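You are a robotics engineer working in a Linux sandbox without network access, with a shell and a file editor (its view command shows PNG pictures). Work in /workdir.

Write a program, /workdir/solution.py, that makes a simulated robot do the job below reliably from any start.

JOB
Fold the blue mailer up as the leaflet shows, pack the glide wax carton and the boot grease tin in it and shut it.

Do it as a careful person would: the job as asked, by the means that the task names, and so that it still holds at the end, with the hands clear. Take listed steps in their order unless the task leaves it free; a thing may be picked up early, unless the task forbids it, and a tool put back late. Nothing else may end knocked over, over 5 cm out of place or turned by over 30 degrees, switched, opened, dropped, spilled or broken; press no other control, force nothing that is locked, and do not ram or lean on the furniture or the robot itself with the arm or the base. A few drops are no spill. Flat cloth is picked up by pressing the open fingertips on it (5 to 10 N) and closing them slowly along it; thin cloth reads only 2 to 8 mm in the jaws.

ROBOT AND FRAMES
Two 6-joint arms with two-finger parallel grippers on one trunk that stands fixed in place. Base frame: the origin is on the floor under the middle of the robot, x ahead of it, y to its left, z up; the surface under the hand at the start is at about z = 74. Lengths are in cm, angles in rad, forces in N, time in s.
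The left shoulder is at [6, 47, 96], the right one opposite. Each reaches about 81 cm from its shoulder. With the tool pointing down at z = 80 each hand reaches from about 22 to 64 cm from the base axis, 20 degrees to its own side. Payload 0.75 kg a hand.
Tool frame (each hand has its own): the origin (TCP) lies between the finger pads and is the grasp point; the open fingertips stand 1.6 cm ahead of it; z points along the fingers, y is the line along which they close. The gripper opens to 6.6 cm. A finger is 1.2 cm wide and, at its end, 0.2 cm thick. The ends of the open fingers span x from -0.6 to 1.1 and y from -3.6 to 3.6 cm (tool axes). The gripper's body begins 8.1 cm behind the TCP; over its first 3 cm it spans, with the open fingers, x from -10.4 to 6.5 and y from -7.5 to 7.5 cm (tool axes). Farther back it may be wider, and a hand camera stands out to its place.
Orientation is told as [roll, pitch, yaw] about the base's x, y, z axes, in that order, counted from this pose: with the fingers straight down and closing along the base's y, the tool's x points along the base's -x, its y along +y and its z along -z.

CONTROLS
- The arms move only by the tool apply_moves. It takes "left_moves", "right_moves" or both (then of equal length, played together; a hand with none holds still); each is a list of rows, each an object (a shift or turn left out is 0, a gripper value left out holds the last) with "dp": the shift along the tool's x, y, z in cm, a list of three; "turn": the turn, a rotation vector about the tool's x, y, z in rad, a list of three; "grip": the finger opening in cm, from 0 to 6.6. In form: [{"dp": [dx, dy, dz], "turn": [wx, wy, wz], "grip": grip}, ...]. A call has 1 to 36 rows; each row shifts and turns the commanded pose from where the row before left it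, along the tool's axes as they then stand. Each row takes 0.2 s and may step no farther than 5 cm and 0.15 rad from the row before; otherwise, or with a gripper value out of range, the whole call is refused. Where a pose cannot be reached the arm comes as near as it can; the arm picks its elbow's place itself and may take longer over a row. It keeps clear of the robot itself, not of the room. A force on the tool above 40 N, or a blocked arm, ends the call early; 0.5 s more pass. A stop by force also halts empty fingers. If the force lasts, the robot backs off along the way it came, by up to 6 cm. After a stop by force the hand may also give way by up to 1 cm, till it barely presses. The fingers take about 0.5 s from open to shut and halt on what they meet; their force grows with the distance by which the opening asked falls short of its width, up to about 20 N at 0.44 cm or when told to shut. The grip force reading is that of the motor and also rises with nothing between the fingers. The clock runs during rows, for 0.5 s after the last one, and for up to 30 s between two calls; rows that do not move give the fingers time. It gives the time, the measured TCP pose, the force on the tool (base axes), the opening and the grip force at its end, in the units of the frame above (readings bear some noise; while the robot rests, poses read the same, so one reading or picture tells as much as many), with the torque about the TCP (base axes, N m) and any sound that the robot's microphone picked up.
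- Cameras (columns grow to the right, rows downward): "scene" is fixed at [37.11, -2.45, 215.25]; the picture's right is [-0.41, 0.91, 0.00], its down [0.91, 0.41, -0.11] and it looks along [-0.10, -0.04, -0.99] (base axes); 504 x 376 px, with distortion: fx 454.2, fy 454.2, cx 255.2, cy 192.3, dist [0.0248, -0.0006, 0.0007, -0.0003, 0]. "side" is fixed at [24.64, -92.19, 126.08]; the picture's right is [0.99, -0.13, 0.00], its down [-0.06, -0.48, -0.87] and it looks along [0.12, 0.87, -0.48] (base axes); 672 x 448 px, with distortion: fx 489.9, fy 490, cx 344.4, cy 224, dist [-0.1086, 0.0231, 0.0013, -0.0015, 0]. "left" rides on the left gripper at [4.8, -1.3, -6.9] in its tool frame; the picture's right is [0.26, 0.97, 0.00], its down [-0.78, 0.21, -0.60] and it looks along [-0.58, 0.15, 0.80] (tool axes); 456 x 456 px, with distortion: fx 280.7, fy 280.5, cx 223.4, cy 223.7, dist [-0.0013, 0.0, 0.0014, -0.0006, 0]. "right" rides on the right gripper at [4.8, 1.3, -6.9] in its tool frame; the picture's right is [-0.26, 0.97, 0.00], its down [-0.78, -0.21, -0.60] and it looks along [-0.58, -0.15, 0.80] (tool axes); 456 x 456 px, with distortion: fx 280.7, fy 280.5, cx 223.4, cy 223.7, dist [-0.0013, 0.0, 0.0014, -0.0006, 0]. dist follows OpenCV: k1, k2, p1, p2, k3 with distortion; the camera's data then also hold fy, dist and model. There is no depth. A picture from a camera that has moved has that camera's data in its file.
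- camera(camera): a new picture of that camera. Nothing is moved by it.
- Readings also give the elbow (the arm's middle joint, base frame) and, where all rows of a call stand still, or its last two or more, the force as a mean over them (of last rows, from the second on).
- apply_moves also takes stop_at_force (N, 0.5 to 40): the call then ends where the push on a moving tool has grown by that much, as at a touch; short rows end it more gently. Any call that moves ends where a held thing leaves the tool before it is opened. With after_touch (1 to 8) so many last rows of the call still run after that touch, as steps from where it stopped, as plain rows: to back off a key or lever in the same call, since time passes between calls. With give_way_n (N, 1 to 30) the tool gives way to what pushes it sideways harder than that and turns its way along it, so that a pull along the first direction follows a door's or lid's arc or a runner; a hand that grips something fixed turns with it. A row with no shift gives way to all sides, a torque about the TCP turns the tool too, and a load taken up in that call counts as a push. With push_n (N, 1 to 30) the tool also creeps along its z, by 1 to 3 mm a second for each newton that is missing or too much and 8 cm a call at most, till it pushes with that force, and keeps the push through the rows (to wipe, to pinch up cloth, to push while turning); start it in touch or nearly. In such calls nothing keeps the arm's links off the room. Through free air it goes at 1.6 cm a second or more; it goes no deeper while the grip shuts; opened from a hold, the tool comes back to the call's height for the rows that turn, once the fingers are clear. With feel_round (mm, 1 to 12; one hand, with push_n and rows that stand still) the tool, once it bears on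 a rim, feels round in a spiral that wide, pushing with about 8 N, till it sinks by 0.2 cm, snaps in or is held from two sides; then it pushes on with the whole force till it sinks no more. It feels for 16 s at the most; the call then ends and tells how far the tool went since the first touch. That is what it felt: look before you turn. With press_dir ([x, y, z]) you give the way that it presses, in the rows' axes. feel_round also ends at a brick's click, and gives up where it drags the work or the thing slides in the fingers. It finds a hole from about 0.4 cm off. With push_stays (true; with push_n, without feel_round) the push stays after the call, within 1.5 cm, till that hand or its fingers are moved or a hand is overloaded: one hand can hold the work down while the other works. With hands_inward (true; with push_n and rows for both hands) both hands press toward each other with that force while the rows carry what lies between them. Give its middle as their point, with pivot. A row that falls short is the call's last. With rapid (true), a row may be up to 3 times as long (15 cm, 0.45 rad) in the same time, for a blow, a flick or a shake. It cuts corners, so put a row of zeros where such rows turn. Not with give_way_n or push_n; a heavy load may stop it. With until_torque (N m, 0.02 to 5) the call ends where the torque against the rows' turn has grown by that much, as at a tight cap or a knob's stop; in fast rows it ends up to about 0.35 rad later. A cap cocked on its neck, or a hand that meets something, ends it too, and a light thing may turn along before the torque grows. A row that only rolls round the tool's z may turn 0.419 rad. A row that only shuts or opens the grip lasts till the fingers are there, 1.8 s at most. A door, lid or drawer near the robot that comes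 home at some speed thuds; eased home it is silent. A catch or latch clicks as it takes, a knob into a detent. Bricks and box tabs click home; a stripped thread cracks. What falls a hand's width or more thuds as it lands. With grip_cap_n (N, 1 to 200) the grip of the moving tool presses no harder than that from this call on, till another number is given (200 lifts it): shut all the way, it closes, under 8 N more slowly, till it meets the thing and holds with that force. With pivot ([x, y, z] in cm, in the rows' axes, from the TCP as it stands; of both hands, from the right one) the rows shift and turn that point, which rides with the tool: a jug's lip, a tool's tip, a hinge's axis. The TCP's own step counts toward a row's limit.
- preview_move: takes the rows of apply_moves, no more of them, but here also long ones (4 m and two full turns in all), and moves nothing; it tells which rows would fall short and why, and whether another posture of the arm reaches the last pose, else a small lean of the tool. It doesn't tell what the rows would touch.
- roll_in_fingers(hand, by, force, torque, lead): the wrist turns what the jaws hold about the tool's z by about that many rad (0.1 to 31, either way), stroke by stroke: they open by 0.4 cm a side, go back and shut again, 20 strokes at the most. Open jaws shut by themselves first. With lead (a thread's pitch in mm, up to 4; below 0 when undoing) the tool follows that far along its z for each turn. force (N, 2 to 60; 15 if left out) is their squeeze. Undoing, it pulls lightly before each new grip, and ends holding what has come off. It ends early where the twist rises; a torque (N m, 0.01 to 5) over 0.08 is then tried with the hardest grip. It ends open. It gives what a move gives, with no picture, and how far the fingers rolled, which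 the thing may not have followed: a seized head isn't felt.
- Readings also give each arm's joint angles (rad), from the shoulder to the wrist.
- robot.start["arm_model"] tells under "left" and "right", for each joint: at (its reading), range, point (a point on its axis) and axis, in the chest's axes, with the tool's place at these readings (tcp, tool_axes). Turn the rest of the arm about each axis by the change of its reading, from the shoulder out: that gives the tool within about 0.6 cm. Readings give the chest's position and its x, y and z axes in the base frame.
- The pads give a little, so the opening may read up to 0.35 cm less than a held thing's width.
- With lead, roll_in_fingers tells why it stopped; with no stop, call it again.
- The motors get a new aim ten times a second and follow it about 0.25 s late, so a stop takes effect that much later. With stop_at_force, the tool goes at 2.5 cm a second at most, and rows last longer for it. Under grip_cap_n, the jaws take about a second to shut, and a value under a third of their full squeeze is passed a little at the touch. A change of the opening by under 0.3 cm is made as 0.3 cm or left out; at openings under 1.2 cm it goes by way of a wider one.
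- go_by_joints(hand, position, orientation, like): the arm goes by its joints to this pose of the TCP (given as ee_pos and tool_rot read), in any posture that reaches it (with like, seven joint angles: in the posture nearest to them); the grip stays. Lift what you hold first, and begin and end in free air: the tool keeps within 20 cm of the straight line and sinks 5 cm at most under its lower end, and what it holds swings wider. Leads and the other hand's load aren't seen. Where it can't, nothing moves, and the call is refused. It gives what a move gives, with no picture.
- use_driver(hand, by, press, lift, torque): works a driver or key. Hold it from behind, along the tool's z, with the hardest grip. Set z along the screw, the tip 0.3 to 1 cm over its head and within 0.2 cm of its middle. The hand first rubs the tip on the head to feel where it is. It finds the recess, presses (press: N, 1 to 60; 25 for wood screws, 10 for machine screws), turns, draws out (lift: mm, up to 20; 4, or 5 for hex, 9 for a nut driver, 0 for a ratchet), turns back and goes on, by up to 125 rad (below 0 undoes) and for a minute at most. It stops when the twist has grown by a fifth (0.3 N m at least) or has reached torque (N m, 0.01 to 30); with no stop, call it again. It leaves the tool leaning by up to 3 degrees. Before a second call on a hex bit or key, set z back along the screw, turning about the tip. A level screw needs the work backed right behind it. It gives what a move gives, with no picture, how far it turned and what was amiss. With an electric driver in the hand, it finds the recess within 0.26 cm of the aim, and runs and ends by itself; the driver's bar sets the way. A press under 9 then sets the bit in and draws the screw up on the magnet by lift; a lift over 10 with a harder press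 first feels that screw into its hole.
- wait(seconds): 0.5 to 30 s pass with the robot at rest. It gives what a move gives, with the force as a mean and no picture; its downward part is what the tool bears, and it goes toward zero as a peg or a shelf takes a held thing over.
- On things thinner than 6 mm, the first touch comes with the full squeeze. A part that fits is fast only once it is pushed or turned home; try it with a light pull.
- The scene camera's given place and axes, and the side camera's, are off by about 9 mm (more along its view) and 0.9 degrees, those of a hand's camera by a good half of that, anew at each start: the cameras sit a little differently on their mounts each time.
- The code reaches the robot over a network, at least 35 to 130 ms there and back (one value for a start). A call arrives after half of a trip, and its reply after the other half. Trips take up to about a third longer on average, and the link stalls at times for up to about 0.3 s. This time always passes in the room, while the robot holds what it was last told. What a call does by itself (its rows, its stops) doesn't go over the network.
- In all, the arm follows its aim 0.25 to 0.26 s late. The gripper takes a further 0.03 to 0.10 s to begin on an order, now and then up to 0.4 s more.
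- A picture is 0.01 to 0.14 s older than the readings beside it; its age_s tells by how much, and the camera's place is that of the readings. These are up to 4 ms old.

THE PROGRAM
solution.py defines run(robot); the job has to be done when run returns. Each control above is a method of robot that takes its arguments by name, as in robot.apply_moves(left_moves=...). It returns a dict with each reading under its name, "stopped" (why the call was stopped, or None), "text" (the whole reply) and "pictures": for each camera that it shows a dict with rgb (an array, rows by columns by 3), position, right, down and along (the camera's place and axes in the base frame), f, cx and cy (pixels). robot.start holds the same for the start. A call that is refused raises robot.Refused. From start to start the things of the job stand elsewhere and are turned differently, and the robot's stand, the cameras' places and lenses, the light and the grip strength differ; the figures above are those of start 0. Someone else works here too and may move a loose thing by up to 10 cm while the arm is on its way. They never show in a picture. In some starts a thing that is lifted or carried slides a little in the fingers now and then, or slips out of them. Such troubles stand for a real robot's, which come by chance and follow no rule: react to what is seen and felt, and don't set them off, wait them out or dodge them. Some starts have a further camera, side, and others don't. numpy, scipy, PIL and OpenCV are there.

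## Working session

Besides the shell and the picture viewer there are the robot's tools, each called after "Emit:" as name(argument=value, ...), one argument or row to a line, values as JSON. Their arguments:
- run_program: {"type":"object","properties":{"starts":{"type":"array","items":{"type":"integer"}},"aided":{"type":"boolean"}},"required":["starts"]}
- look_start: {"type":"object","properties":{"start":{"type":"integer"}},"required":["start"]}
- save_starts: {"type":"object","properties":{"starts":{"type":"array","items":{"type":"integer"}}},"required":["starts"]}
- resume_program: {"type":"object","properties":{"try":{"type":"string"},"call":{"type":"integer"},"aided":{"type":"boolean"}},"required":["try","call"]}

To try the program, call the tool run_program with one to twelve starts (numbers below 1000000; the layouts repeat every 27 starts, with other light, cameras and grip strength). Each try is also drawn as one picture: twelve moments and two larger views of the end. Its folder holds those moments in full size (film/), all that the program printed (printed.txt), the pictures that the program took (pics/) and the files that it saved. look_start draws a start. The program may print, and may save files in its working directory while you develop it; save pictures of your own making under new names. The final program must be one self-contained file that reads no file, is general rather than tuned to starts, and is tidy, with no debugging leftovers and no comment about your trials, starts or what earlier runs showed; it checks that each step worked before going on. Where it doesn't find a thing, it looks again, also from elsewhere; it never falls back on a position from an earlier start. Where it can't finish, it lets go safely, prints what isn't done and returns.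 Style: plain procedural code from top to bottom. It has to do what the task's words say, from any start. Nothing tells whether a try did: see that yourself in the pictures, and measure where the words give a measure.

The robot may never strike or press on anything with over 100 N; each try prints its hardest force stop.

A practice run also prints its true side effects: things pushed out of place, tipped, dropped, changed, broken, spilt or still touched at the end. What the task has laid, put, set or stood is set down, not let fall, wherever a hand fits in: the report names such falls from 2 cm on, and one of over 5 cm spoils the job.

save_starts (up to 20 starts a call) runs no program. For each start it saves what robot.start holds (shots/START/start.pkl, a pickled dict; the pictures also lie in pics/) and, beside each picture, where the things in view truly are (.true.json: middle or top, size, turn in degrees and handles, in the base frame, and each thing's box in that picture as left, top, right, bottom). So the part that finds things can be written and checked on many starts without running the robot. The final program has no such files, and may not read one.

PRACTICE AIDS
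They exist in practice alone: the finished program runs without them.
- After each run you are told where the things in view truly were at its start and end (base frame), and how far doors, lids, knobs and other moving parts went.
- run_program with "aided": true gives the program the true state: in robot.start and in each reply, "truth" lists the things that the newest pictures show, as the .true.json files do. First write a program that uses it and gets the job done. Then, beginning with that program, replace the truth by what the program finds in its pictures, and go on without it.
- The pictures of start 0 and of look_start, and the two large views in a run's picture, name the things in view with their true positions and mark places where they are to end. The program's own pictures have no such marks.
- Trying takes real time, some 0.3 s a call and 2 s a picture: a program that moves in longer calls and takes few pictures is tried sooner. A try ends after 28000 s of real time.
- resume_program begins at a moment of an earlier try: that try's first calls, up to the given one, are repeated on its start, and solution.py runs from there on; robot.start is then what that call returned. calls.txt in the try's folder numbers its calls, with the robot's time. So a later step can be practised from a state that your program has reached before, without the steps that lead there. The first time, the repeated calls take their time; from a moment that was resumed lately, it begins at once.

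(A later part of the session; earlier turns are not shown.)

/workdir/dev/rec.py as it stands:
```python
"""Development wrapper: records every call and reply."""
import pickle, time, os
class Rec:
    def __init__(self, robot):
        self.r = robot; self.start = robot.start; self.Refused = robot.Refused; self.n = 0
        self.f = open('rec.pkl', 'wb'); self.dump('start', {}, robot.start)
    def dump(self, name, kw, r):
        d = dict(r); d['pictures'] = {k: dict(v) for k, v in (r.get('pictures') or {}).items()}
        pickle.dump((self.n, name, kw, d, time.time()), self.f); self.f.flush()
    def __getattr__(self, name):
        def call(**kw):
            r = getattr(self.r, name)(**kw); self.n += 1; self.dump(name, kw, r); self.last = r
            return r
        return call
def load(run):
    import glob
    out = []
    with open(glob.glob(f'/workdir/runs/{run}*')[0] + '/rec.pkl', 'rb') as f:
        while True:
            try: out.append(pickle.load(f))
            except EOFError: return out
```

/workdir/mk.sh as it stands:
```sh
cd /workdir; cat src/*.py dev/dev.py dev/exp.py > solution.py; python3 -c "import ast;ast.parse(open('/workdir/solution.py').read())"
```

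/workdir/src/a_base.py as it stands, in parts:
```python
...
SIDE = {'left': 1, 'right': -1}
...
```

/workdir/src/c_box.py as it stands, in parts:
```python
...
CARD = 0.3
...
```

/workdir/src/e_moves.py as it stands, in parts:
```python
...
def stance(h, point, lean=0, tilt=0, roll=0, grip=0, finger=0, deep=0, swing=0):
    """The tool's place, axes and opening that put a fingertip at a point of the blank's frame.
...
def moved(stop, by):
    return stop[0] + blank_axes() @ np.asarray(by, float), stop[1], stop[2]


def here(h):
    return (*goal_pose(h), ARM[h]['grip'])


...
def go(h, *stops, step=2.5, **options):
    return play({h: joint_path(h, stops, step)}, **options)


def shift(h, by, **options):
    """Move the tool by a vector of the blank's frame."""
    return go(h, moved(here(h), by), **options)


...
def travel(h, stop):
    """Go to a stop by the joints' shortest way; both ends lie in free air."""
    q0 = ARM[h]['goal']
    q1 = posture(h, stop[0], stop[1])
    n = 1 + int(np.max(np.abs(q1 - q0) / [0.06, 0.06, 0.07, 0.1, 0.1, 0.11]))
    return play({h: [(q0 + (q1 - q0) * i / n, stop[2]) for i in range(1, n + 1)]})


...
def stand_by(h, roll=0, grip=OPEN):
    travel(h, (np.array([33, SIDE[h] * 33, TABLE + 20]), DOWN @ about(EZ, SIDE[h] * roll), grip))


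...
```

```bash
cd /workdir && cat src/g_lid.py dev/dev.py dev/exp.py dev/fake.py dev/mont.py
```

```text
# ---------------------------------------------------------------- packing

def on_thing(h, thing, z, grip):
    """The hand astride a thing, tilted along its length, the fingertips z over the table."""
    R = turn([0, 0, thing['yaw']]) @ about(EY, -16) @ DOWN @ about(EZ, 180)
    return np.array([*thing['at'], TABLE + z]) - R @ TIP, R, grip


def pick_up(h, thing):
    travel(h, on_thing(h, thing, 9, OPEN))
    go(h, on_thing(h, thing, 2.8, OPEN))
    settle(h)
    go(h, on_thing(h, thing, 0.5, OPEN), step=0.6)
    settle(h, 0.2)
    return set_grip(h, 0, 9)


def pack(h, thing, v):
    log('width', pick_up(h, thing)); low = fingertip(h)[2]; sh('picked', h)
    shift(h, [0, 0, 1.5], step=0.7)
    travel(h, stance(h, [0.7, SIDE[h] * 17, low + 2.5], 0, 16, 180))
    shift(h, [0, 0, 5.5], step=1.5)
    go(h, stance(h, [0.7, v, low + 7.8], 0, 16, 180), stance(h, [0.7, v, low + 2], 0, 16, 180), step=1.2)
    settle(h); sh('over', h)
    go(h, stance(h, [0.7, v, low + CARD - 0.15], 0, 16, 180), step=0.4); sh('down', h)
    set_grip(h, S['now'][h + '_opening'] + 1.0)
    shift(h, [0, 0, 9], step=1)
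    stand_by(h, 180)


# ---------------------------------------------------------------- the lid

def hold_lid(h):
    come(h, stance(h, spot('lid', 16.4, SIDE[h] * 6.8, CARD / 2), 75, 0, 90, 3.5), back=10)
    settle(h)
    return set_grip(h, 0)


def folding(h, name, point, lean, angle, off=0.0):
    """The hand's front finger on the back of a lid's flap or wing, the other one clear behind the lid."""
    tip = spot(name, *point, -off - np.interp(angle, [0, 60], [0.6, 0]), **{name: angle})
    lid = spot('lid', 20, 0, 0)[0]
    return stance(h, tip, lean, 0, 90, np.clip(lid + np.interp(angle, [130, 170], [0.9, 0.1]) - tip[0], 1.5, OPEN), -1)


def fold_on_lid(h, name, point, lean, back):
    come(h, folding(h, name, point, lean, 0, 1.2), back=back)
    settle(h, 0.2)
    go(h, *[folding(h, name, point, lean, a) for a in sweep(0, 90, 6)], step=0.5); sh('half', h, 0); snap('side')
    go(h, *[folding(h, name, point, lean, a) for a in sweep(95, 168, 5)], step=0.5); sh('flat', h, 0)
    set_grip(h, 0); sh('squeezed', h, 0); snap('side')
    assume(**{k: 172 for k, n in NAMES.items() if n == name})


def ease_off(h, name, point, lean, back):
    go(h, *[folding(h, name, point, lean, a) for a in sweep(165, 98, 5)], step=0.6)
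    assume(**{k: 105 for k, n in NAMES.items() if n == name})
    leave(h, back)


def shut_lid(h):
    def at(a, force):
        tilt = np.interp(a, [0, 50, 90], [38, 38, 15])
        edge = spot('lid', 22.9 - np.interp(a, [40, 65], [0, 1.6]), 0, 0, lid=a)
        stop = stance(h, edge, 0, tilt, 0, 4, deep=np.interp(a, [40, 65], [1.8, 0]))
        return pressed(h, moved(stop, np.interp(a, [40, 65], [0.75, 0]) * (about(EY, -tilt) @ EX)), force)
    first = S['angles']['lid']
    come(h, moved(at(first, 0), [0, 0, 1.5]), back=4)
    settle(h, 0.2)
    go(h, at(first, 0), at(first, 10), step=0.4); sh('hooked', h); snap('side')
    for lo, hi in ((first, 25), (30, 55), (60, 80), (82, 90)):
        go(h, *[at(a, np.interp(a, [10, 50], [12, 4])) for a in sweep(lo, hi, 4)], step=0.4); sh('lid%d' % hi, h); snap('side')
    for force in (10, 18, 26):
        go(h, at(90, force), step=0.3); sh('press', h)
    pause(3)
    leave(h)
# ------------------------------------------------ development only
import sys, pickle, os
sys.path.insert(0, '/workdir/dev')
from rec import Rec
def log(*a):
    with open('log.txt', 'a') as f: print(S['robot'].n, ' '.join(map(str, a)).replace(', ', ',').replace('.0,', ',').replace('.0]', ']'), file=f)
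def rr(a, n=2): return np.round(a, n).tolist()
SHORT = {'front wall': 'F', 'back wall': 'B', 'lid': 'L', 'tuck flap': 'T', 'blue mailer': 'M'}
TR = {}
def truth():
    r = getattr(S['robot'], 'last', None) if 'last' in S['robot'].__dict__ else S['robot'].start
    for t in r.get('truth') or []:
        n = t['name'].replace('blue mailer ', '')
        TR[SHORT.get(n) or ''.join(w[0] for w in n.split())] = dict(t, n=S['robot'].n)
    return TR
def angles():
    T = truth(); m = T['M']
    return 'M%s,%d%s ' % (m['centre'][:2], m['yaw'] + 90, ',t%d' % m['tilt'] if m['tilt'] else '') + ' '.join('%s=%d%s' % (n, round(t['now']), '' if t['n'] == S['robot'].n else '?') for n, t in sorted(T.items()) if abs(t.get('now', 0)) > 0.9)
def true_place():
    T = truth(); m = T['M']; a = np.radians(m['yaw'] + 90)
    if 'low' in T and 'row' in T and T['low']['n'] == T['row']['n'] == m['n']:
        d = np.array(T['low']['pivot']) - T['row']['pivot']; a = 0.6 * (np.arctan2(d[1], d[0]) - np.pi / 2) + 0.4 * a
    return np.array([m['centre'][0], m['centre'][1], a])
def save(tag):
    pickle.dump(({k: v for k, v in S.items() if k not in ('robot', 'now')}, ARM), open('state_%s.pkl' % tag, 'wb')); log('SAVED', tag)
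def restore(robot, run, tag):
    import glob
    s, a = pickle.load(open(glob.glob('/workdir/runs/%s*' % run)[0] + '/state_%s.pkl' % tag, 'rb'))
    S.update(s); ARM.update(a); S.update(robot=robot, now=robot.start)
def status(tag, h, pt=(0, 0, 0)):
    p, R = pose(h); g, G = goal_pose(h); pt = np.array(pt, float)
    extra = S['now']['text'].split('chest axes')[1].split('\n', 1)[1:] if 'chest axes' in S['now']['text'] else ''
    log(tag, h[0], rr(p + R @ pt), 'e', rr(p + R @ pt - g - G @ pt), 'F', rr(S['now'][h + '_ft_force'], 0), 'g', S['now'][h + '_opening'], angles(), extra or '')
def wait(s):
    S['now'] = S['robot'].wait(seconds=s); log('wait', s, angles())
def W(u, v, z=0):
    x, y, a = S['place']
    return np.array([x, y, TABLE]) + turn([0, 0, a]) @ [u, v, z]
def D(u, v, z=0):
    return turn([0, 0, S['place'][2]]) @ [u, v, z]
def B(p):
    x, y, a = S['place']
    return turn([0, 0, -a]) @ (np.array(p) - [x, y, TABLE])
def tip(h, s=0):
    return np.array([0.3, s * S['now'][h + '_opening'] / 2, 1.64])
def st(tag, h, s=0):
    p, R = pose(h); g, G = goal_pose(h); pt = tip(h, s)
    extra = [l[-70:] for l in S['now']['text'].split('\n') if 'reach' in l or 'sound' in l or 'heard' in l]
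    log(tag, h[0], rr(B(p + R @ pt)), 'e', rr(p + R @ pt - g - G @ pt), 'F', rr(S['now'][h + '_ft_force'], 0), 'g', S['now'][h + '_opening'], angles(), S['now']['stopped'] or '', extra or '')
def goto(h, at, R, grip, s=0, **kw):
    return move(h, at - R @ [0.3, s * grip / 2, 1.64], R, grip, **kw)
def snap(*names):
    names = names or ('side', 'right', 'scene')
    for n in names or ('side',):
        S['robot'].camera(camera=n)
def touch(h, depth, s=0):
    """go down till the tool lags by depth"""
    for i in range(8):
        lag = pose(h)[0][2] - goal_pose(h)[0][2]
        if i and lag > depth - 0.05: break
        move(h, goal_pose(h)[0] - EZ * (0.6 if i == 0 else min(0.35, depth - lag + 0.05)), step=0.5); st('touch', h, s)
def retruth():
    S['place'] = true_place() + S['gauge']
def sh(tag, h, s=0):
    p, R = pose(h); g, G = goal_pose(h); pt = tip(h, s)
    log(tag, rr(B(p + R @ pt)), 'e', rr(p + R @ pt - g - G @ pt, 1), 'F', rr(S['now'][h + '_ft_force'], 0), S['now'][h + '_opening'], angles(), S['now']['stopped'] or '')
NAMES = {'R': 'rock', 'F': 'front', 'B': 'back', 'L': 'lid', 'T': 'flap'}
for h_ in HANDS: NAMES.update({h_[0] + k: h_ + ' ' + n for k, n in dict(fe='front ear', be='back ear', lw='wing', ow='outer', wt='top', iw='inner').items()})
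def measure_true():
    S['now'] = dict(S['now'], **S['robot'].wait(seconds=0.5)); retruth()
    S['angles'] = {NAMES[k]: t['now'] for k, t in TR.items() if k in NAMES}
def begin(robot, run, tag):
    robot = Rec(robot); restore(robot, run, tag); snap('scene'); truth()
    return robot
FAKE = bool(os.environ.get('FAKE'))
def assume(**k):
    if FAKE: S['angles'].update({NAMES[n]: v for n, v in k.items()})
def measure():
    if not FAKE or 'angles' not in S: measure_true()
    for n in PANELS: S['angles'].setdefault(n, 0.0)
from shape import gripper
from scipy.spatial import cKDTree
def _poly_dist(P, poly):
    a = np.array(poly, float); d = np.roll(a, -1, 0) - a
    rel = P[:, None, :2] - a; t = np.clip((rel * d).sum(-1) / (d * d).sum(-1), 0, 1)
    e = np.linalg.norm(rel - t[..., None] * d, axis=-1).min(1)
    cr = d[:, 0] * rel[..., 1] - d[:, 1] * rel[..., 0]; ins = (cr <= 1e-9).all(1) | (cr >= -1e-9).all(1)
    z = P[:, 2] - 0.15; r = (np.hypot(np.where(ins, 0, e), z) - 0.15).min()
    if ins.any() and z[ins].max() > 0 > z[ins].min(): r = min(r, -min(z[ins].max(), -z[ins].min(), e[ins].max()) - 0.15)
    return r
def _cloud(h, q, g):
    p, R = true_chain(h, q)[:2]
    p = p + EZ * max(0, 74.15 - min((p + R @ [0.3, k * g / 2, 1.64])[2] for k in (-1, 1)))
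    return {k: P @ R.T + p for k, P in gripper(round(float(g), 1), h).items()}
def gaps(qs, fingers=False):
    out = {}; poses = panel_poses(S.get('angles', {})); cl = {h: _cloud(h, *qs[h]) for h in HANDS}
    for h in HANDS:
        for k, P in cl[h].items():
            if k[0] == 'f' and not fingers: continue
            Q = (P - to_world([0, 0, 0])) @ blank_axes()
            for n, (A, t) in poses.items():
                if n != 'base' or S['angles'].get('rock'): out[h[0] + k + '/' + n] = _poly_dist((Q - t) @ A, PANELS[n][3])
            out[h[0] + k + '/table'] = Q[:, 2].min()
            out[h[0] + k + '/plate'] = np.linalg.norm(np.maximum(0, np.c_[P[:, 0] - 16.5, 4.3 - Q[:, 2], Q[:, 2] - 9.3]), axis=1).min() - 1
    lab = {h: [k for k, P in cl[h].items() for _ in P] for h in HANDS}
    d, j = cKDTree(np.vstack(list(cl['left'].values()))).query(np.vstack(list(cl['right'].values()))); i = d.argmin()
    out['h:' + lab['left'][j[i]] + '/' + lab['right'][i]] = d[i] - 0.3
    return out
_play = play
def play(paths, rest=0, **options):
    if 'place' in S and S.get('check', True):
        n = max(len(p) for p in paths.values()); worst = {}
        for i in sorted(set(range(0, n, 3)) | {n - 1}):
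            qs = {h: paths[h][min(i, len(paths[h]) - 1)] if h in paths else (joints(h), ARM[h]['grip']) for h in HANDS}
            for k, v in gaps(qs).items():
                if (k[0] == 'h' or any(k[0] == h[0] for h in paths)) and v < worst.get(k, 0.7): worst[k] = v
        if worst: log('  near', ' '.join('%s=%.1f' % kv for kv in sorted(worst.items(), key=lambda kv: kv[1])[:3]))
        low = min(q[4] for p in paths.values() for q, g in p)
        if low < 0.25: log('  wrist', rr(low))
    ok = _play(paths, rest, **options)
    extra = [l[-90:] for l in S['now']['text'].split('\n') if 'reach' in l or 'sound' in l or 'heard' in l or 'click' in l]
    if not ok or extra: log('  STOP' if not ok else '  note', S['now']['stopped'], extra)
    return ok
def mm(tag, h):
    R = blank_axes().T @ pose(h)[1]; sh(tag + ' t%.0f' % np.degrees(np.arctan2(R[0, 2], -R[2, 2])), h)
def thing(k):
    t = TR[k]; return dict(at=np.array(t['centre'][:2]) + S['gauge'][:2], yaw=np.radians((t['yaw'] + 90) % 180 - 90) if k == 'gwc' else 0.0)
def run(robot):
    begin(robot, '043', 'tray')
    measure()
    pack('left', thing('gwc'), 3.5); measure()
    pack('right', thing('bgt'), -2.9); snap('scene'); measure(); log(TR['gwc']['centre'], TR['gwc']['yaw'], TR['bgt']['centre']); save('packed')
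    h, o = 'left', 'right'
    stand_by(o, 90); stand_by(h, 90)
    log('lid', hold_lid(o)); measure(); sh('held', o)
    flap = (27.1, SIDE[h] * 3)
    fold_on_lid(h, 'flap', flap, 20, 5); pause(30); ease_off(h, 'flap', flap, 20, 7); stand_by(h, 90); snap('side', 'scene'); measure(); sh('flap', h); save('flap')
    wing = lambda h: (h + ' wing', (17.9, SIDE[h] * 12.4), 75, 8)
    fold_on_lid(h, *wing(h)); pause(5)
    let_go(o, 3.5, 10); measure()
    fold_on_lid(o, *wing(o)); pause(25)
    ease_off(h, *wing(h)); stand_by(h); ease_off(o, *wing(o)); stand_by(o); snap('side', 'scene'); measure(); sh('wings', h); save('wings')
    shut_lid(h); stand_by(h); snap('side', 'scene'); measure(); sh('shut', h)
"""Kinematic stand-in: python3 dev/fake.py RUN CALL  (dry-runs solution.py from that recorded reply)"""
import sys, os, copy, pickle, numpy as np
sys.path.insert(0, '/workdir/dev')
from rec import load
G = {}; os.environ['FAKE'] = '1'
exec(compile(open('/workdir/solution.py').read(), '/workdir/solution.py', 'exec'), G)
class Fake:
    class Refused(Exception): pass
    def __init__(s, start):
        s.start = start; s.now = dict(start); s.cmd = {}; s.q = {}; s.pics = dict(start.get('pictures') or {})
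    def init(s):
        if not s.cmd:
            for h in G['HANDS']:
                s.q[h] = np.array(s.now[h + '_joint angles'])[G['JOINTS']]; s.cmd[h] = G['ARM'][h]['sent']
    def put(s, h):
        a = G['ARM'][h]; q = a['goal'].copy()
        p, R = G['true_chain'](h, q)[:2]; g = a['grip']
        low = min((p + R @ [0.3, k * g / 2, 1.64])[2] for k in (-1, 1))
        if low < 74.15: q = G['solve_arm'](h, p + [0, 0, 74.15 - low], R, q)[0]
        j = np.zeros(7); j[G['JOINTS']] = q; p, R = G['chain'](h, q)[:2]
        s.now = dict(s.now); s.now.update({h + '_joint angles': j.tolist(), h + '_ee_pos': p.tolist(), h + '_opening': g, 'stopped': None,
            h + '_tool_rot': G['Rotation'].from_matrix(R @ G['DOWN']).as_euler('xyz').tolist()})
    def apply_moves(s, **kw):
        for h in G['HANDS']:
            if h + '_moves' in kw: s.put(h)
        return s.now
    def go_by_joints(s, hand, **kw): s.put(hand); return s.now
    def wait(s, **kw): return s.now
    def camera(s, camera): return dict(s.now, pictures=s.pics)
if __name__ == '__main__':
    rec = load(sys.argv[1]); r = {}
    for x in rec:
        if x[0] <= int(sys.argv[2]): r.update({k: v for k, v in x[3].items() if v is not None and not (isinstance(v, (list, dict)) and not v)}, stopped=None)
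    os.makedirs('/tmp/fake', exist_ok=True); os.chdir('/tmp/fake'); open('log.txt', 'w')
    try: G['run'](Fake(r))
    finally: print(''.join(l for l in open('log.txt') if len(sys.argv) > 3 or 'near' in l or 'wrist' in l or 'SAVED' in l or '==' in l))
    print('dry run ok')
import sys,glob,cv2,numpy as np,os
# usage: mont.py run pattern cols size [first last]
d=glob.glob(f'/workdir/runs/{sys.argv[1]}*')[0]
fs=sorted(f for p in sys.argv[2].split(',') for f in glob.glob(f'{d}/pics/*{p}*.png'))
if len(sys.argv)>5: fs=[f for f in fs if int(sys.argv[5])<=int(os.path.basename(f).split('_')[0])<=int(sys.argv[6])]
cols=int(sys.argv[3]);sz=int(sys.argv[4])
ims=[]
for f in fs:
    i=cv2.imread(f)
    if i.shape[0]==i.shape[1]: i=i[::-1,::-1]
    else:
        h,w=i.shape[:2]; i=i[:,(w-h)//2:(w+h)//2]
    i=cv2.resize(i,(sz,sz),interpolation=cv2.INTER_AREA if sz<i.shape[0] else cv2.INTER_CUBIC).copy()
    cv2.putText(i,os.path.basename(f)[:-4],(3,14),0,0.5,(0,255,255),1); ims.append(i)
while len(ims)%cols: ims.append(ims[0]*0)
cv2.imwrite('/workdir/v/a.png',np.vstack([np.hstack(ims[i:i+cols]) for i in range(0,len(ims),cols)]))
```

```bash
cd /workdir && ls start0/pics shots | head -60 && cat dev/exp_survey.py dev/shape.py dev/rec.py dev/env.py && cat runs/043_start13/log.txt | tail -40
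```

```text
shots:
0
1
10
11
12
13
14
15
16
17
18
19
2
20
21
22
23
24
25
26
3
4
5
6
7
8
9

start0/pics:
000_left.json
000_left.png
000_right.json
000_right.png
000_scene.json
000_scene.png
000_side.json
000_side.png
def survey(place):
    sights, views = [], {h: [] for h in HANDS}
    c = np.array([place[0], place[1], TABLE])
    for h in HANDS:
        s = SIDE[h]
        move(OTHER[h], [33, -s * 33, 96], DOWN)
        for dx, dy, z, roll, pitch, yaw in [(0, 16, 22, 10, 0, 10), (-4, 18, 14, 45, 0, 0), (-3, 8, 12, 25, 10, 30), (4, 12, 13, 35, 15, 70),
                                            (0, 20, 12, 20, 0, 95), (-4, 6, 16, 20, -10, 60), (3, 14, 15, 50, 20, 30), (-2, 18, 14, 0, 10, 45)]:
            R = about(EX, -s * roll) @ about(EY, pitch) @ about(EZ, -s * yaw) @ DOWN
            move(h, c + [dx, s * dy, z], R)
            v = look(h); views[h].append(v)
            t = sight_of(h, v, place)
            if t: sights.append(t)
            else: log('no sight', h, dx, dy)
    mounts = {}
    for h in HANDS:
        x, info = fit_mount(h, views[h]); mounts[h] = x, whitener(info, [0.06] * 3 + [0.002] * 3)
    place, rms = calibrate(sights, mounts, place)
    for h in HANDS: log(h, 'mount', rr(mounts[h][0][:3]), rr(ARM[h]['cal'][12:15]), 'q', rr(np.degrees(ARM[h]['cal'][:6]), 1), 'base', rr(ARM[h]['cal'][6:9]))
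    log('place', rr(place, 3), 'rms', rr(rms), len(sights))
    return place
def run(robot):
    robot = Rec(robot); set_up(robot)
    S['place'] = survey(true_place()); save('cal')
    move('left', [33, 33, 96], DOWN)
    h = 'right'
    for roll, pitch, grip, pt in ((0, 0, 6.6, (0.3, -3.3, 1.6)), (30, 0, 6.6, (0.3, -3.3, 1.6)), (55, 0, 6.6, (0.3, -3.3, 1.6)), (30, 0, 0, (0.3, 0, 1.6)), (0, -30, 0, (0.85, 0, 1.6))):
        R = about(EX, roll) @ about(EY, pitch) @ DOWN; pt = np.array(pt)
        at = lambda z: np.array([33, -27, z]) - R @ pt
        move(h, at(80), R, grip); status('up', h, pt)
        move(h, at(75.2), step=1); status('near', h, pt); settle(h); status('settled', h, pt)
        for z in np.arange(74.9, 73.5, -0.2):
            move(h, at(z)); status('d', h, pt)
            if pose(h)[0][2] - goal_pose(h)[0][2] > 0.4: break
        move(h, at(80)); ARM[h]['trim'][:] = 0
import numpy as np
import functools
def box(x,y,z,step=0.8):
    g=[np.linspace(a,b,max(2,int(abs(b-a)/step)+2)) for a,b in (x,y,z)]
    P=np.array(np.meshgrid(*g)).reshape(3,-1).T
    m=sum((P[:,i]==g[i][0])|(P[:,i]==g[i][-1]) for i in range(3))>=1
    return P[m]
@functools.lru_cache(None)
def gripper(g,hand='right'):
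    parts={}
    for s,n in((1,'f+'),(-1,'f-')):
        P=[]
        for d in np.arange(0,9.01,0.4):
            x0,x1=-0.19-0.196*d,0.85+0.222*min(d,7); t=min(0.2+0.37*d,2.9)
            P+=[[x,s*(g/2+y),1.64-d] for x in np.linspace(x0,x1,4) for y in (0,t)]
        parts[n]=np.array(P)
    parts['rail']=box((-2.8,2.8),(-7.5,7.5),(-9.6,-7.4))
    parts['body']=box((-2.6,2.6),(-3.2,3.2),(-21,-9.6),1.5)
    parts['d405']=np.r_[box((-10.8,-6),(-2.1,2.1),(-12.5,-8.8)),box((-6,-2.6),(-1.5,1.5),(-13,-11))]
    y=1.5 if hand=='right' else -1.5; parts['cam']=box((3,6.6),(y-1,y+1),(-9.2,-7.0))
    return parts
"""Development wrapper: records every call and reply."""
import pickle, time, os
class Rec:
    def __init__(self, robot):
        self.r = robot; self.start = robot.start; self.Refused = robot.Refused; self.n = 0
        self.f = open('rec.pkl', 'wb'); self.dump('start', {}, robot.start)
    def dump(self, name, kw, r):
        d = dict(r); d['pictures'] = {k: dict(v) for k, v in (r.get('pictures') or {}).items()}
        pickle.dump((self.n, name, kw, d, time.time()), self.f); self.f.flush()
    def __getattr__(self, name):
        def call(**kw):
            r = getattr(self.r, name)(**kw); self.n += 1; self.dump(name, kw, r); self.last = r
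            return r
        return call
def load(run):
    import glob
    out = []
    with open(glob.glob(f'/workdir/runs/{run}*')[0] + '/rec.pkl', 'rb') as f:
        while True:
            try: out.append(pickle.load(f))
            except EOFError: return out
import sys, os, pickle, numpy as np
sys.path.insert(0, '/workdir/dev')
exec(compile(open('/workdir/solution.py').read(), '/workdir/solution.py', 'exec'), globals())
def state(run, tag):
    import glob
    s, a = pickle.load(open(glob.glob('/workdir/runs/%s*' % run)[0] + '/state_%s.pkl' % tag, 'rb')); S.update(s); ARM.update(a)
np.set_printoptions(precision=2, suppress=True, linewidth=150)
15 ear [-2.42,6.21,4.18] e [0.7,-0.2,0.8] F [-3,6,3] 0.0 M[35.4,0.8],2,t4 B=91 F=89 lbe=85 lfe=147 llw=1 rfe=90 riw=99 row=90 rwt=82 
22 fe [-0.99,32.45,19.09] e [0.2,-0,0.7] F [8,-5,-1] 6.6 M[35.3,1],2,t5 B=90 F=89 lbe=85 lfe=87 llw=1? rfe=90 riw=99 row=90 rwt=82 
22 SAVED fe
23 rolled [-0.58,-8.94,1.39] e [0.2,0.3,0.5] F [6,8,-5] 0.82 M[35.6,1],2,t12 B=90 F=89 lbe=85 lfe=87 llw=1? rfe=90 riw=99 row=90 rwt=82 
29 under [-2.8,19.4,1.68] e [0.7,-0.5,0.8] F [-3,4,5] 5.5 M[35.6,0.9],2,t13 B=90 F=89 lbe=85 lfe=87 llw=1? low=-5 rfe=90? riw=99 row=90 rwt=82 
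33 pinch 0.17
33 pinched [-3.12,17.91,6.52] e [0.4,-0.2,0.6] F [2,-2,4] 0.17 M[35.4,1.2],1,t6 B=90 F=89 lbe=85 lfe=87 liw=4 llw=1 low=19 lwt=5 rfe=90? riw=98 row=90 rwt=82 
34 up [-2.96,9.6,11.44] e [0.5,-0,0.7] F [-4,10,0] 0.17 M[35.6,1],2,t6 B=90 F=89 lbe=89 lfe=89 liw=-2 llw=1 low=84 rfe=90? riw=99 row=90 rwt=82 
46 side [-1.41,32.02,19.25] e [0.3,-0.1,0.9] F [2,-1,-6] 6.58 M[35.4,1.3],1,t5 B=90 F=89 lbe=86 lfe=87 llw=1? low=45 rfe=90? riw=99 row=90 rwt=81 
46 SAVED side
51 upright [-0.05,10.41,11.73] e [0.4,-0.2,0.9] F [-3,4,3] 6.55 M[35.5,1.2],1,t6 B=90 F=89 lbe=89 lfe=89 liw=3 llw=1 low=79 lwt=3 rfe=90? riw=99 row=90 rwt=81 
52 face [-0.28,3.51,8.27] e [0.6,-0.3,1.1] F [-4,6,5] 6.58 M[35.6,1.2],1,t5 B=90 F=89 lbe=90 lfe=90 liw=11 llw=1 low=90 lwt=76 rfe=90? riw=99 row=90 rwt=81 
52   near lrail/left inner=-0.7
53 face [-0.61,3.84,5.53] e [0.2,-0.4,1] F [2,-1,6] 6.3 M[35.5,1.2],1,t4 B=90 F=89 lbe=90 lfe=90 liw=14 llw=1 low=90 lwt=99 rfe=90? riw=100 row=90 rwt=80 
53   near lrail/left inner=-1.2
54   near lrail/left inner=0.1
55 close [-0.14,9.29,2.06] e [0.7,-0.1,0.7] F [3,-2,2] 3.33 M[35.5,1],1,t1 B=90 F=89 lbe=90 lfe=90 liw=51 llw=1 low=90 lwt=99 rfe=90? riw=101 row=90 rwt=80 
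56   near lrail/left inner=0.3
57 in [-0.19,9.13,2.55] e [0.7,-0.8,1.2] F [-5,9,7] 2.3 M[35.5,0.9],1,t2 B=90 F=89 lbe=90 lfe=89 liw=64 llw=1 low=89 lwt=97 rfe=90? riw=100 row=90 rwt=80 
58 squeezed [-0.24,9.13,2.55] e [0.6,-0.8,1.2] F [-3,5,6] 2.27 M[35.6,0.9],1,t2 B=90 F=89 lbe=90 lfe=89 liw=65 llw=1 low=89 lwt=96 rfe=90? riw=100 row=90 rwt=80 
60 press14 [-0.5,8.19,2.42] e [0.4,-0.8,1.2] F [7,-10,-3] 2.15 M[35.3,1],2,t1 B=90 F=89 lbe=90 lfe=89 liw=74 llw=1 low=89 lwt=90 rfe=90? riw=100 row=90 rwt=80 
60   near lrail/left inner=0.5
61 press19 [-0.59,8.29,2.15] e [0.6,-1,1.4] F [4,-9,7] 2.1 M[35.3,1],2 B=90 F=89 lbe=90 lfe=89 liw=76 llw=1 low=89 lwt=89 rfe=90? riw=101 row=90 rwt=80 
61   near lrail/left inner=-0.1
62 press24 [-0.57,8.27,2.13] e [0.8,-1.4,1.9] F [-1,-2,17] 2.1 M[35.3,1],2 B=90 F=89 lbe=90 lfe=89 liw=76 llw=1 low=89 lwt=89 rfe=90? riw=101 row=90 rwt=80 
62   near lrail/left inner=-0.3
63 press29 [-0.51,8.3,2.12] e [1.2,-1.7,2.4] F [4,-7,21] 2.1 M[35.3,1],2 B=90 F=89 lbe=90 lfe=89 liw=76 llw=1 low=89 lwt=89 rfe=90? riw=101 row=90 rwt=80 
63   near lrail/left inner=-0.6
64 press34 [-0.56,8.32,1.95] e [1.4,-2,2.7] F [6,-7,23] 2.12 M[35.3,1],2 B=90 F=89 lbe=90 lfe=89 liw=76 llw=1 low=89 lwt=88 rfe=90? riw=101 row=90 rwt=80 
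64   near lrail/left inner=-0.7
65 press39 [-0.56,8.27,1.85] e [1.6,-2.4,3.1] F [6,-11,23] 2.15 M[35.3,1],2 B=90 F=89 lbe=90 lfe=89 liw=77 llw=1 low=89 lwt=88 rfe=90? riw=101 row=90 rwt=80 
65   near lrail/left inner=-1.0
66 press44 [-0.58,8.3,1.59] e [1.8,-2.7,3.4] F [8,-12,25] 2.2 M[35.3,1],2 B=90 F=89 lbe=90 lfe=89 liw=77 llw=1 low=89 lwt=88 rfe=90? riw=101 row=90 rwt=80 
66   near lrail/left inner=-0.9
67   near lrail/left inner=-0.3
68 firm [-0.22,8.46,1.86] e [0.8,-0.4,1.1] F [2,-1,-3] 1.55 M[35.5,1],1,t1 B=90 F=89 lbe=90 lfe=90 liw=99 llw=1 low=89 lwt=74 rfe=90? riw=100 row=90 rwt=80 
68 SAVED rolled
73   near lrail/left inner=-0.1
84 tray [-0.84,32.17,19.23] e [0,-0.2,0.9] F [6,-4,-0] 6.6 M[34.8,1],1 B=90? F=89? lbe=90 lfe=90? liw=100 llw=1 low=90 lwt=80 rbe=90 rfe=90? riw=99 row=90 rwt=80 
84 SAVED tray
```

View /workdir/start0/pics/000_scene.png

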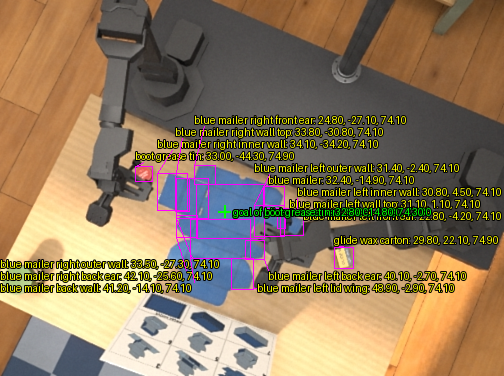

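View /workdir/start0/pics/000_side.png

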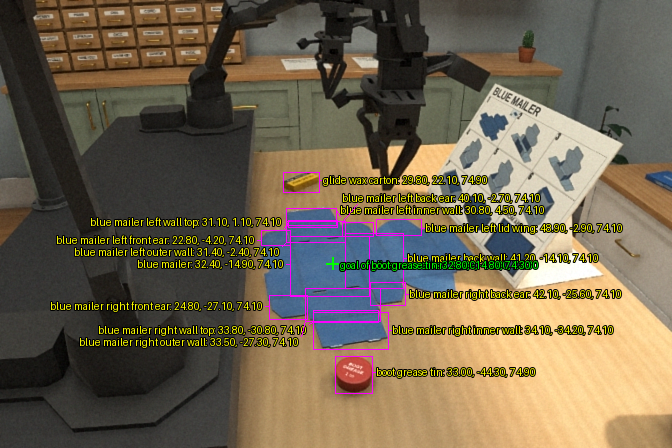

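```bash
cd /workdir && python3 - <<'E'
import re
s=open('src/g_lid.py').read()
s=s.replace("""    travel(h, stance(h, [0.7, SIDE[h] * 17, low + 2.5], 0, 16, 180))
    shift(h, [0, 0, 5.5], step=1.5)
    go(h, stance(h, [0.7, v, low + 7.8], 0, 16, 180), stance(h, [0.7, v, low + 2], 0, 16, 180), step=1.2)
""","""    travel(h, stance(h, [0, SIDE[h] * 24, low + 2.5], 0, 16, 180))
    go(h, stance(h, [0, SIDE[h] * 15, low + 2.5], 0, 16, 180), stance(h, [0, SIDE[h] * 15, low + 8], 0, 16, 180),
       stance(h, [0.3, v, low + 8], 0, 16, 180), stance(h, [0.5, v, low + 2], 0, 16, 180), step=1.2)
""")
s=s.replace("stance(h, [0.7, v, low + CARD","stance(h, [0.5, v, low + CARD")
s=s.replace("""    shift(h, [0, 0, 9], step=1)
    stand_by(h, 180)""","""    shift(h, [0, 0, 3], step=0.7)
    go(h, moved(here(h), [-2, 0, 6]), moved(here(h), [-2, SIDE[h] * 15, 8]))
    stand_by(h, 180)""")
open('src/g_lid.py','w').write(s)
E
./mk.sh; python3 dev/fake.py 043 84
```

```text
7   near ld405/left wing=0.2
28 SAVED packed
39   near lrail/flap=-1.1
40   near lrail/flap=-1.1
49 SAVED flap
54   near lrail/left wing=-0.8 lcam/left wing=0.5
55   near lrail/left wing=-0.8 lcam/left wing=0.5
67   near rrail/right wing=-0.6 rcam/right wing=0.6
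68   near rrail/right wing=-0.6 rcam/right wing=0.6
81 SAVED wings
96   near ld405/flap=0.0
98   near ld405/flap=0.0

dry run ok
```

Emit:
resume_program(
  try="043_start13",
  call=336,
  aided=true,
)

```text
start 13: the program ran to its end; ended at 1012 s after 146 calls; force stops 0; side effects: none; picture: runs/044_start13/film.png
truly, at the start (base frame, cm): blue mailer middle [36.8, 0.3, 74.1], turned -91.0 degrees; glide wax carton middle [48.6, 25.7, 74.9], turned -35.0 degrees; blue mailer inside top [37.2, 0.2, 74.3], turned -91.0 degrees; boot grease tin middle [44.0, -35.3, 74.9], turned -97.0 degrees; blue mailer right wall top middle [36.5, -15.7, 74.1], turned to 0.0 degrees (shut 90.0, open 0.0); blue mailer right outer wall middle [36.6, -12.2, 74.1], turned to -0.0 degrees (shut 90.0, open 0.0); blue mailer right inner wall middle [36.5, -19.2, 74.1], turned to 0.0 degrees (shut 90.0, open 0.0); blue mailer right back ear middle [45.3, -11.4, 74.1], turned to 0.0 degrees (shut 90.0, open 0.0); blue mailer right front ear middle [27.9, -11.1, 74.1], turned to -0.0 degrees (shut 90.0, open 0.0); blue mailer left outer wall middle [37.0, 12.7, 74.1], turned to -0.0 degrees (shut 90.0, open 0.0); blue mailer left front ear middle [28.3, 11.9, 74.1], turned to -0.0 degrees (shut 90.0, open 0.0); blue mailer right lid wing middle [54.1, -10.6, 74.1], turned to 0.0 degrees (shut 90.0, open 0.0); blue mailer left wall top middle [37.1, 16.2, 74.1], turned to 0.0 degrees (shut 90.0, open 0.0); blue mailer back wall middle [45.6, 0.1, 74.1], turned to -0.0 degrees (shut 90.0, open 0.0); blue mailer left inner wall middle [37.2, 19.7, 74.1], turned to 0.0 degrees (shut 90.0, open 0.0); blue mailer front wall middle [28.0, 0.4, 74.1], turned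 to 0.0 degrees (shut 90.0, open 0.0)
truly, at the end (base frame, cm): blue mailer middle [35.8, -5.2, 74.1], turned -104.0 degrees; glide wax carton middle [37.2, -1.8, 75.2], turned -19.0 degrees; blue mailer inside top [36.2, -5.3, 74.3], turned -104.0 degrees; boot grease tin middle [34.9, -7.7, 75.2], turned -116.0 degrees; blue mailer right lid wing middle [37.4, -13.5, 86.0], turned to 103.3 degrees (shut 90.0, open 0.0); blue mailer right wall top middle [33.7, -13.9, 80.5], turned to 80.1 degrees (shut 90.0, open 0.0); blue mailer right outer wall middle [33.6, -14.3, 77.3], turned to 89.6 degrees (shut 90.0, open 0.0); blue mailer right inner wall middle [33.7, -13.6, 77.5], turned to 99.1 degrees (shut 90.0, open 0.0); blue mailer tuck flap middle [41.4, -6.6, 94.2], turned to 6.4 degrees (shut 90.0, open 0.0); blue mailer lid middle [41.5, -6.6, 85.9], turned to -1.1 degrees (shut 90.0, open 0.0); blue mailer back wall middle [41.3, -6.6, 77.3], turned to 89.8 degrees (shut 90.0, open 0.0); blue mailer left wall top middle [38.0, 3.5, 80.5], turned to 80.4 degrees (shut 90.0, open 0.0); blue mailer front wall middle [30.3, -3.8, 77.3], turned to 89.4 degrees (shut 90.0, open 0.0); blue mailer left lid wing middle [41.1, 1.4, 86.0], turned to 103.2 degrees (shut 90.0, open 0.0); blue mailer left outer wall middle [38.1, 3.9, 77.3], turned to 89.6 degrees (shut 90.0, open 0.0); blue mailer left inner wall middle [37.9, 3.2, 77.5], turned to 98.9 degrees (shut 90.0, open 0.0)
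truly, parts that move: blue mailer right wall top turns from 90 (shut) to 0 (open) degrees: 0 at the start, 0 to 81.9 on the way, 80.1 at the end; blue mailer right outer wall turns from 90 (shut) to 0 (open) degrees: -0 at the start, -0 to 90.3 on the way, 89.6 at the end; blue mailer right inner wall turns from 90 (shut) to 0 (open) degrees: 0 at the start, 0 to 100.9 on the way, 99.1 at the end; blue mailer right back ear turns from 90 (shut) to 0 (open) degrees: 0 at the start, 0 to 89.5 on the way, 89.5 at the end; blue mailer right front ear turns from 90 (shut) to 0 (open) degrees: -0 at the start, -0 to 89.5 on the way, 89.5 at the end; blue mailer left outer wall turns from 90 (shut) to 0 (open) degrees: -0 at the start, -5.3 to 90.4 on the way, 89.6 at the end; blue mailer left front ear turns from 90 (shut) to 0 (open) degrees: -0 at the start, -5.8 to 147.4 on the way, 89.5 at the end; blue mailer right lid wing turns from 90 (shut) to 0 (open) degrees: 0 at the start, 0 to 172 on the way, 103.3 at the end
```

```bash
cd /workdir; cat runs/044*/log.txt; python3 dev/mont.py 044 side,scene 5 330
```

```text
13 width 4.12
13 picked [14.14,24.44,0.34] e [0,-0.1,-0.1] F [-2,1,5] 4.12 M[34.8,1],1 B=90 lbe=90 lfe=90 liw=100 llw=1 low=90 lwt=80 riw=99 row=90 rwt=80 
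21 over [0.49,3.36,2.62] e [0,-0.1,0.3] F [-6,9,3] 4.12 M[34.8,1],1 B=90 F=89 lbe=90 lfe=90 liw=100 llw=1 low=90 lwt=80 riw=99 row=90 rwt=80 
22 down [0.83,3.23,0.88] e [0.4,-0.3,0.4] F [-5,10,4] 4.15 M[34.8,1],1 B=90 F=89 lbe=90 lfe=90 liw=100 llw=1 low=90 lwt=80 riw=99 row=90 rwt=80 
39 width 5.08
39 picked [8.82,-36.24,0.82] e [0.1,0.2,0.3] F [5,2,0] 5.08 M[34.8,1],1 B=90? F=89? lbe=90 lfe=90 liw=100 llw=1 low=90 lwt=80 riw=99 row=90 rwt=80 
46 over [0.56,-2.97,2.77] e [0.1,-0.1,-0.1] F [-3,-5,2] 5.08 M[34.8,1],1 B=90 F=89 lbe=90 lfe=90 liw=100 llw=1? low=90 lwt=80 riw=99 row=90 rwt=80 
47 down [0.59,-3.05,1.11] e [0.1,-0.1,0.1] F [-4,-6,4] 5.08 M[34.8,1],1 B=90 F=89 lbe=90 lfe=90 liw=100 llw=1? low=90 lwt=80 riw=99 row=90 rwt=80 
53 [35.4,4.1,75.2] 2.0 [35.2,-2.1,75.2]
53 SAVED packed
63 lid 0.17
64 held [5.78,-6.76,11.46] e [0.1,-0,0.5] F [-2,-0,5] 0.17 M[34.8,0.9],1 B=90 F=89 lbe=90 lfe=90? liw=99 llw=1 low=90? lwt=80 riw=99 row=90 rwt=80 
65   note None ['heard: click,click']
69 half [5.51,3.41,18.64] e [1.4,0.5,1.1] F [8,-2,12] 5.2 M[34.7,0.8],6 B=91 F=89 L=10 T=15 lbe=90 lfe=90? liw=99 llw=1 low=90? lwt=80 riw=99 row=90 rwt=80 
70   near lrail/flap=-1.1
71 flat [6.47,3.25,14.22] e [1,0.3,0.9] F [-7,12,8] 1.4 M[34.4,0.5],7 B=91 F=89? L=5 T=16 lbe=90 lfe=90? liw=99? llw=1 low=90? lwt=80 rbe=90 rfe=90 riw=99 row=90 rwt=80 
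71   near lrail/flap=-1.1
72 squeezed [6.42,3.24,14.14] e [1,0.3,0.8] F [-5,12,6] 0.0 M[34.4,0.5],7 B=91 F=89? L=5 T=17 lbe=90 lfe=90? liw=99? llw=1 low=90? lwt=80 rbe=90 rfe=90 riw=99 row=90 rwt=80 
74   near lrail/flap=-1.1
81 flap [0.11,32.8,19] e [0.2,0.1,0.6] F [7,-4,1] 6.6 M[34.4,1],2 B=90 F=90 T=7 lbe=90 lfe=90? liw=99? llw=1 low=90? lwt=80 rbe=90 rfe=90? riw=99 rlw=2 row=90 rwt=80 
81 SAVED flap
89 half [4.89,8.62,13.41] e [0.9,0.3,1] F [-5,8,5] 5.1 M[34.1,0.7],5 B=90? F=90? T=7 lbe=90 lfe=90? liw=99 llw=87 low=90 lwt=80 rbe=90 rfe=90? riw=99 rlw=2 row=90 rwt=80 
90   near lrail/left wing=-0.8 lcam/left wing=0.5
91 flat [5.62,4.01,13.15] e [0.3,-0.1,0.7] F [-5,5,4] 1.27 M[34.8,0.7],2 B=90 F=90? T=7 lbe=90 lfe=90? liw=99 llw=167 low=90 lwt=80 rbe=90? rfe=90? riw=99 rlw=2 row=90 rwt=80 
91   near lrail/left wing=-0.8 lcam/left wing=0.5
92 squeezed [5.77,4.04,13.22] e [0.5,-0.1,0.8] F [-2,3,3] 0.72 M[34.7,0.7],3 B=90 F=90? T=7 lbe=90 lfe=90? liw=99 llw=172 low=90 lwt=80 rbe=90? rfe=90? riw=99 rlw=2 row=90 rwt=80 
105 half [4.84,-8.74,12.63] e [0.9,-0.4,0.2] F [-6,-6,6] 5.1 M[34.5,0.5],2 B=90 F=90? T=7 lbe=90 lfe=90? liw=99 llw=172 low=90? lwt=80 rbe=90 rfe=90? riw=99 rlw=88 row=90 rwt=80 
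106   near rrail/right wing=-0.8 rcam/right wing=0.5
107 flat [5.56,-4.02,12.57] e [0.2,0.1,0.2] F [-6,-3,3] 1.43 M[35,0.5],5 B=90 F=90? T=7 lbe=90 lfe=90? liw=99 llw=172 low=90 lwt=80 rbe=90? rfe=90? riw=99 rlw=166 row=90 rwt=80 
107   near rrail/right wing=-0.8 rcam/right wing=0.5
108 squeezed [5.69,-4.06,12.61] e [0.4,0.1,0.2] F [-5,-5,4] 0.78 M[34.9,0.5],4 B=90 F=90? T=7 lbe=90 lfe=90? liw=99 llw=172 low=90 lwt=80 rbe=90? rfe=90? riw=99 rlw=172 row=90 rwt=80 
114   near rrail/right wing=-0.7 rcam/right wing=0.7
121 wings [-0.34,32.57,19.47] e [0.3,-0.1,1.1] F [1,0,-2] 6.6 M[35.3,0.8],3 B=90? F=90 T=7 lbe=90 lfe=90? liw=99 llw=103 low=90 lwt=80 rbe=90? rfe=90? riw=99 rlw=104 row=90 rwt=80 
121 SAVED wings
127 hooked [7.13,0.89,15.46] e [0.2,0.2,-0] F [7,-15,-2] 4.0 M[36,-5.4],-14 B=90 F=90 L=-1 T=6 lbe=90 lfe=90? liw=99 llw=103 low=90 lwt=80 rbe=90? rfe=90? riw=99 rlw=103 row=90? rwt=80 
129 lid25 [2.69,0.78,14.79] e [0.3,0.1,0.2] F [6,-14,-4] 4.0 M[36,-5.4],-14 B=90 F=90 L=-1 T=6 lbe=90 lfe=90? liw=99 llw=103 low=90 lwt=80 rbe=90? rfe=90? riw=99 rlw=103 row=90? rwt=80 
131 lid55 [-1.95,0.32,11.53] e [0.1,0,0.1] F [-2,5,2] 4.0 M[36,-5.4],-14 B=90 F=90 L=-1 T=6 lbe=90 lfe=90? liw=99 llw=103 low=90 lwt=80 rbe=90? rfe=90? riw=99 rlw=103 row=90? rwt=80 
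133 lid80 [-3.52,0.1,8.14] e [0.2,-0.2,0.4] F [-3,10,2] 4.0 M[36,-5.4],-14 B=90 F=90 L=-1 T=6? lbe=90 lfe=90? liw=99 llw=103 low=90 lwt=80 rbe=90? rfe=90? riw=99 rlw=103 row=90 rwt=80 
135 lid90 [-3.56,-0.01,6.73] e [0.3,-0.3,0.6] F [-6,13,6] 3.98 M[36,-5.4],-14 B=90 F=90 L=-1 T=6? lbe=90 lfe=90? liw=99 llw=103 low=90 lwt=80 rbe=90? rfe=90? riw=99 rlw=103 row=90 rwt=80 
137 press [-3.59,0.21,6.68] e [0.5,-0.5,1.2] F [5,-14,1] 4.05 M[36,-5.3],-14 B=90 F=90 L=-1 T=6? lbe=90 lfe=90? liw=99 llw=103 low=90 lwt=80 rbe=90? rfe=90? riw=99 rlw=103 row=90 rwt=80 
138 press [-3.91,0.4,6.6] e [0.5,-1,1.9] F [4,-13,7] 4.05 M[36,-5.3],-14,t3 B=90 F=90 L=-1 T=6? lbe=90 lfe=90? liw=99 llw=103 low=90 lwt=80 rbe=90? rfe=90? riw=99 rlw=103 row=90 rwt=80 
139 press [-4.24,0.47,6.56] e [0.5,-1.5,2.6] F [2,-10,12] 4.05 M[35.9,-5.3],-14,t5 B=90 F=90 L=-1 T=6? lbe=90 lfe=90? liw=99 llw=103 low=90 lwt=80 rbe=90? rfe=90? riw=99 rlw=103 row=90 rwt=80 
146 shut [-12.04,36.73,18.85] e [0.1,-0.1,0.5] F [7,-4,-1] 6.6 M[35.8,-5.2],-14 B=90 F=89 L=-1 T=6 lbe=90? lfe=90? liw=99 llw=103 low=90 lwt=80 rbe=90? rfe=90? riw=99 rlw=103 row=90 rwt=80 
```

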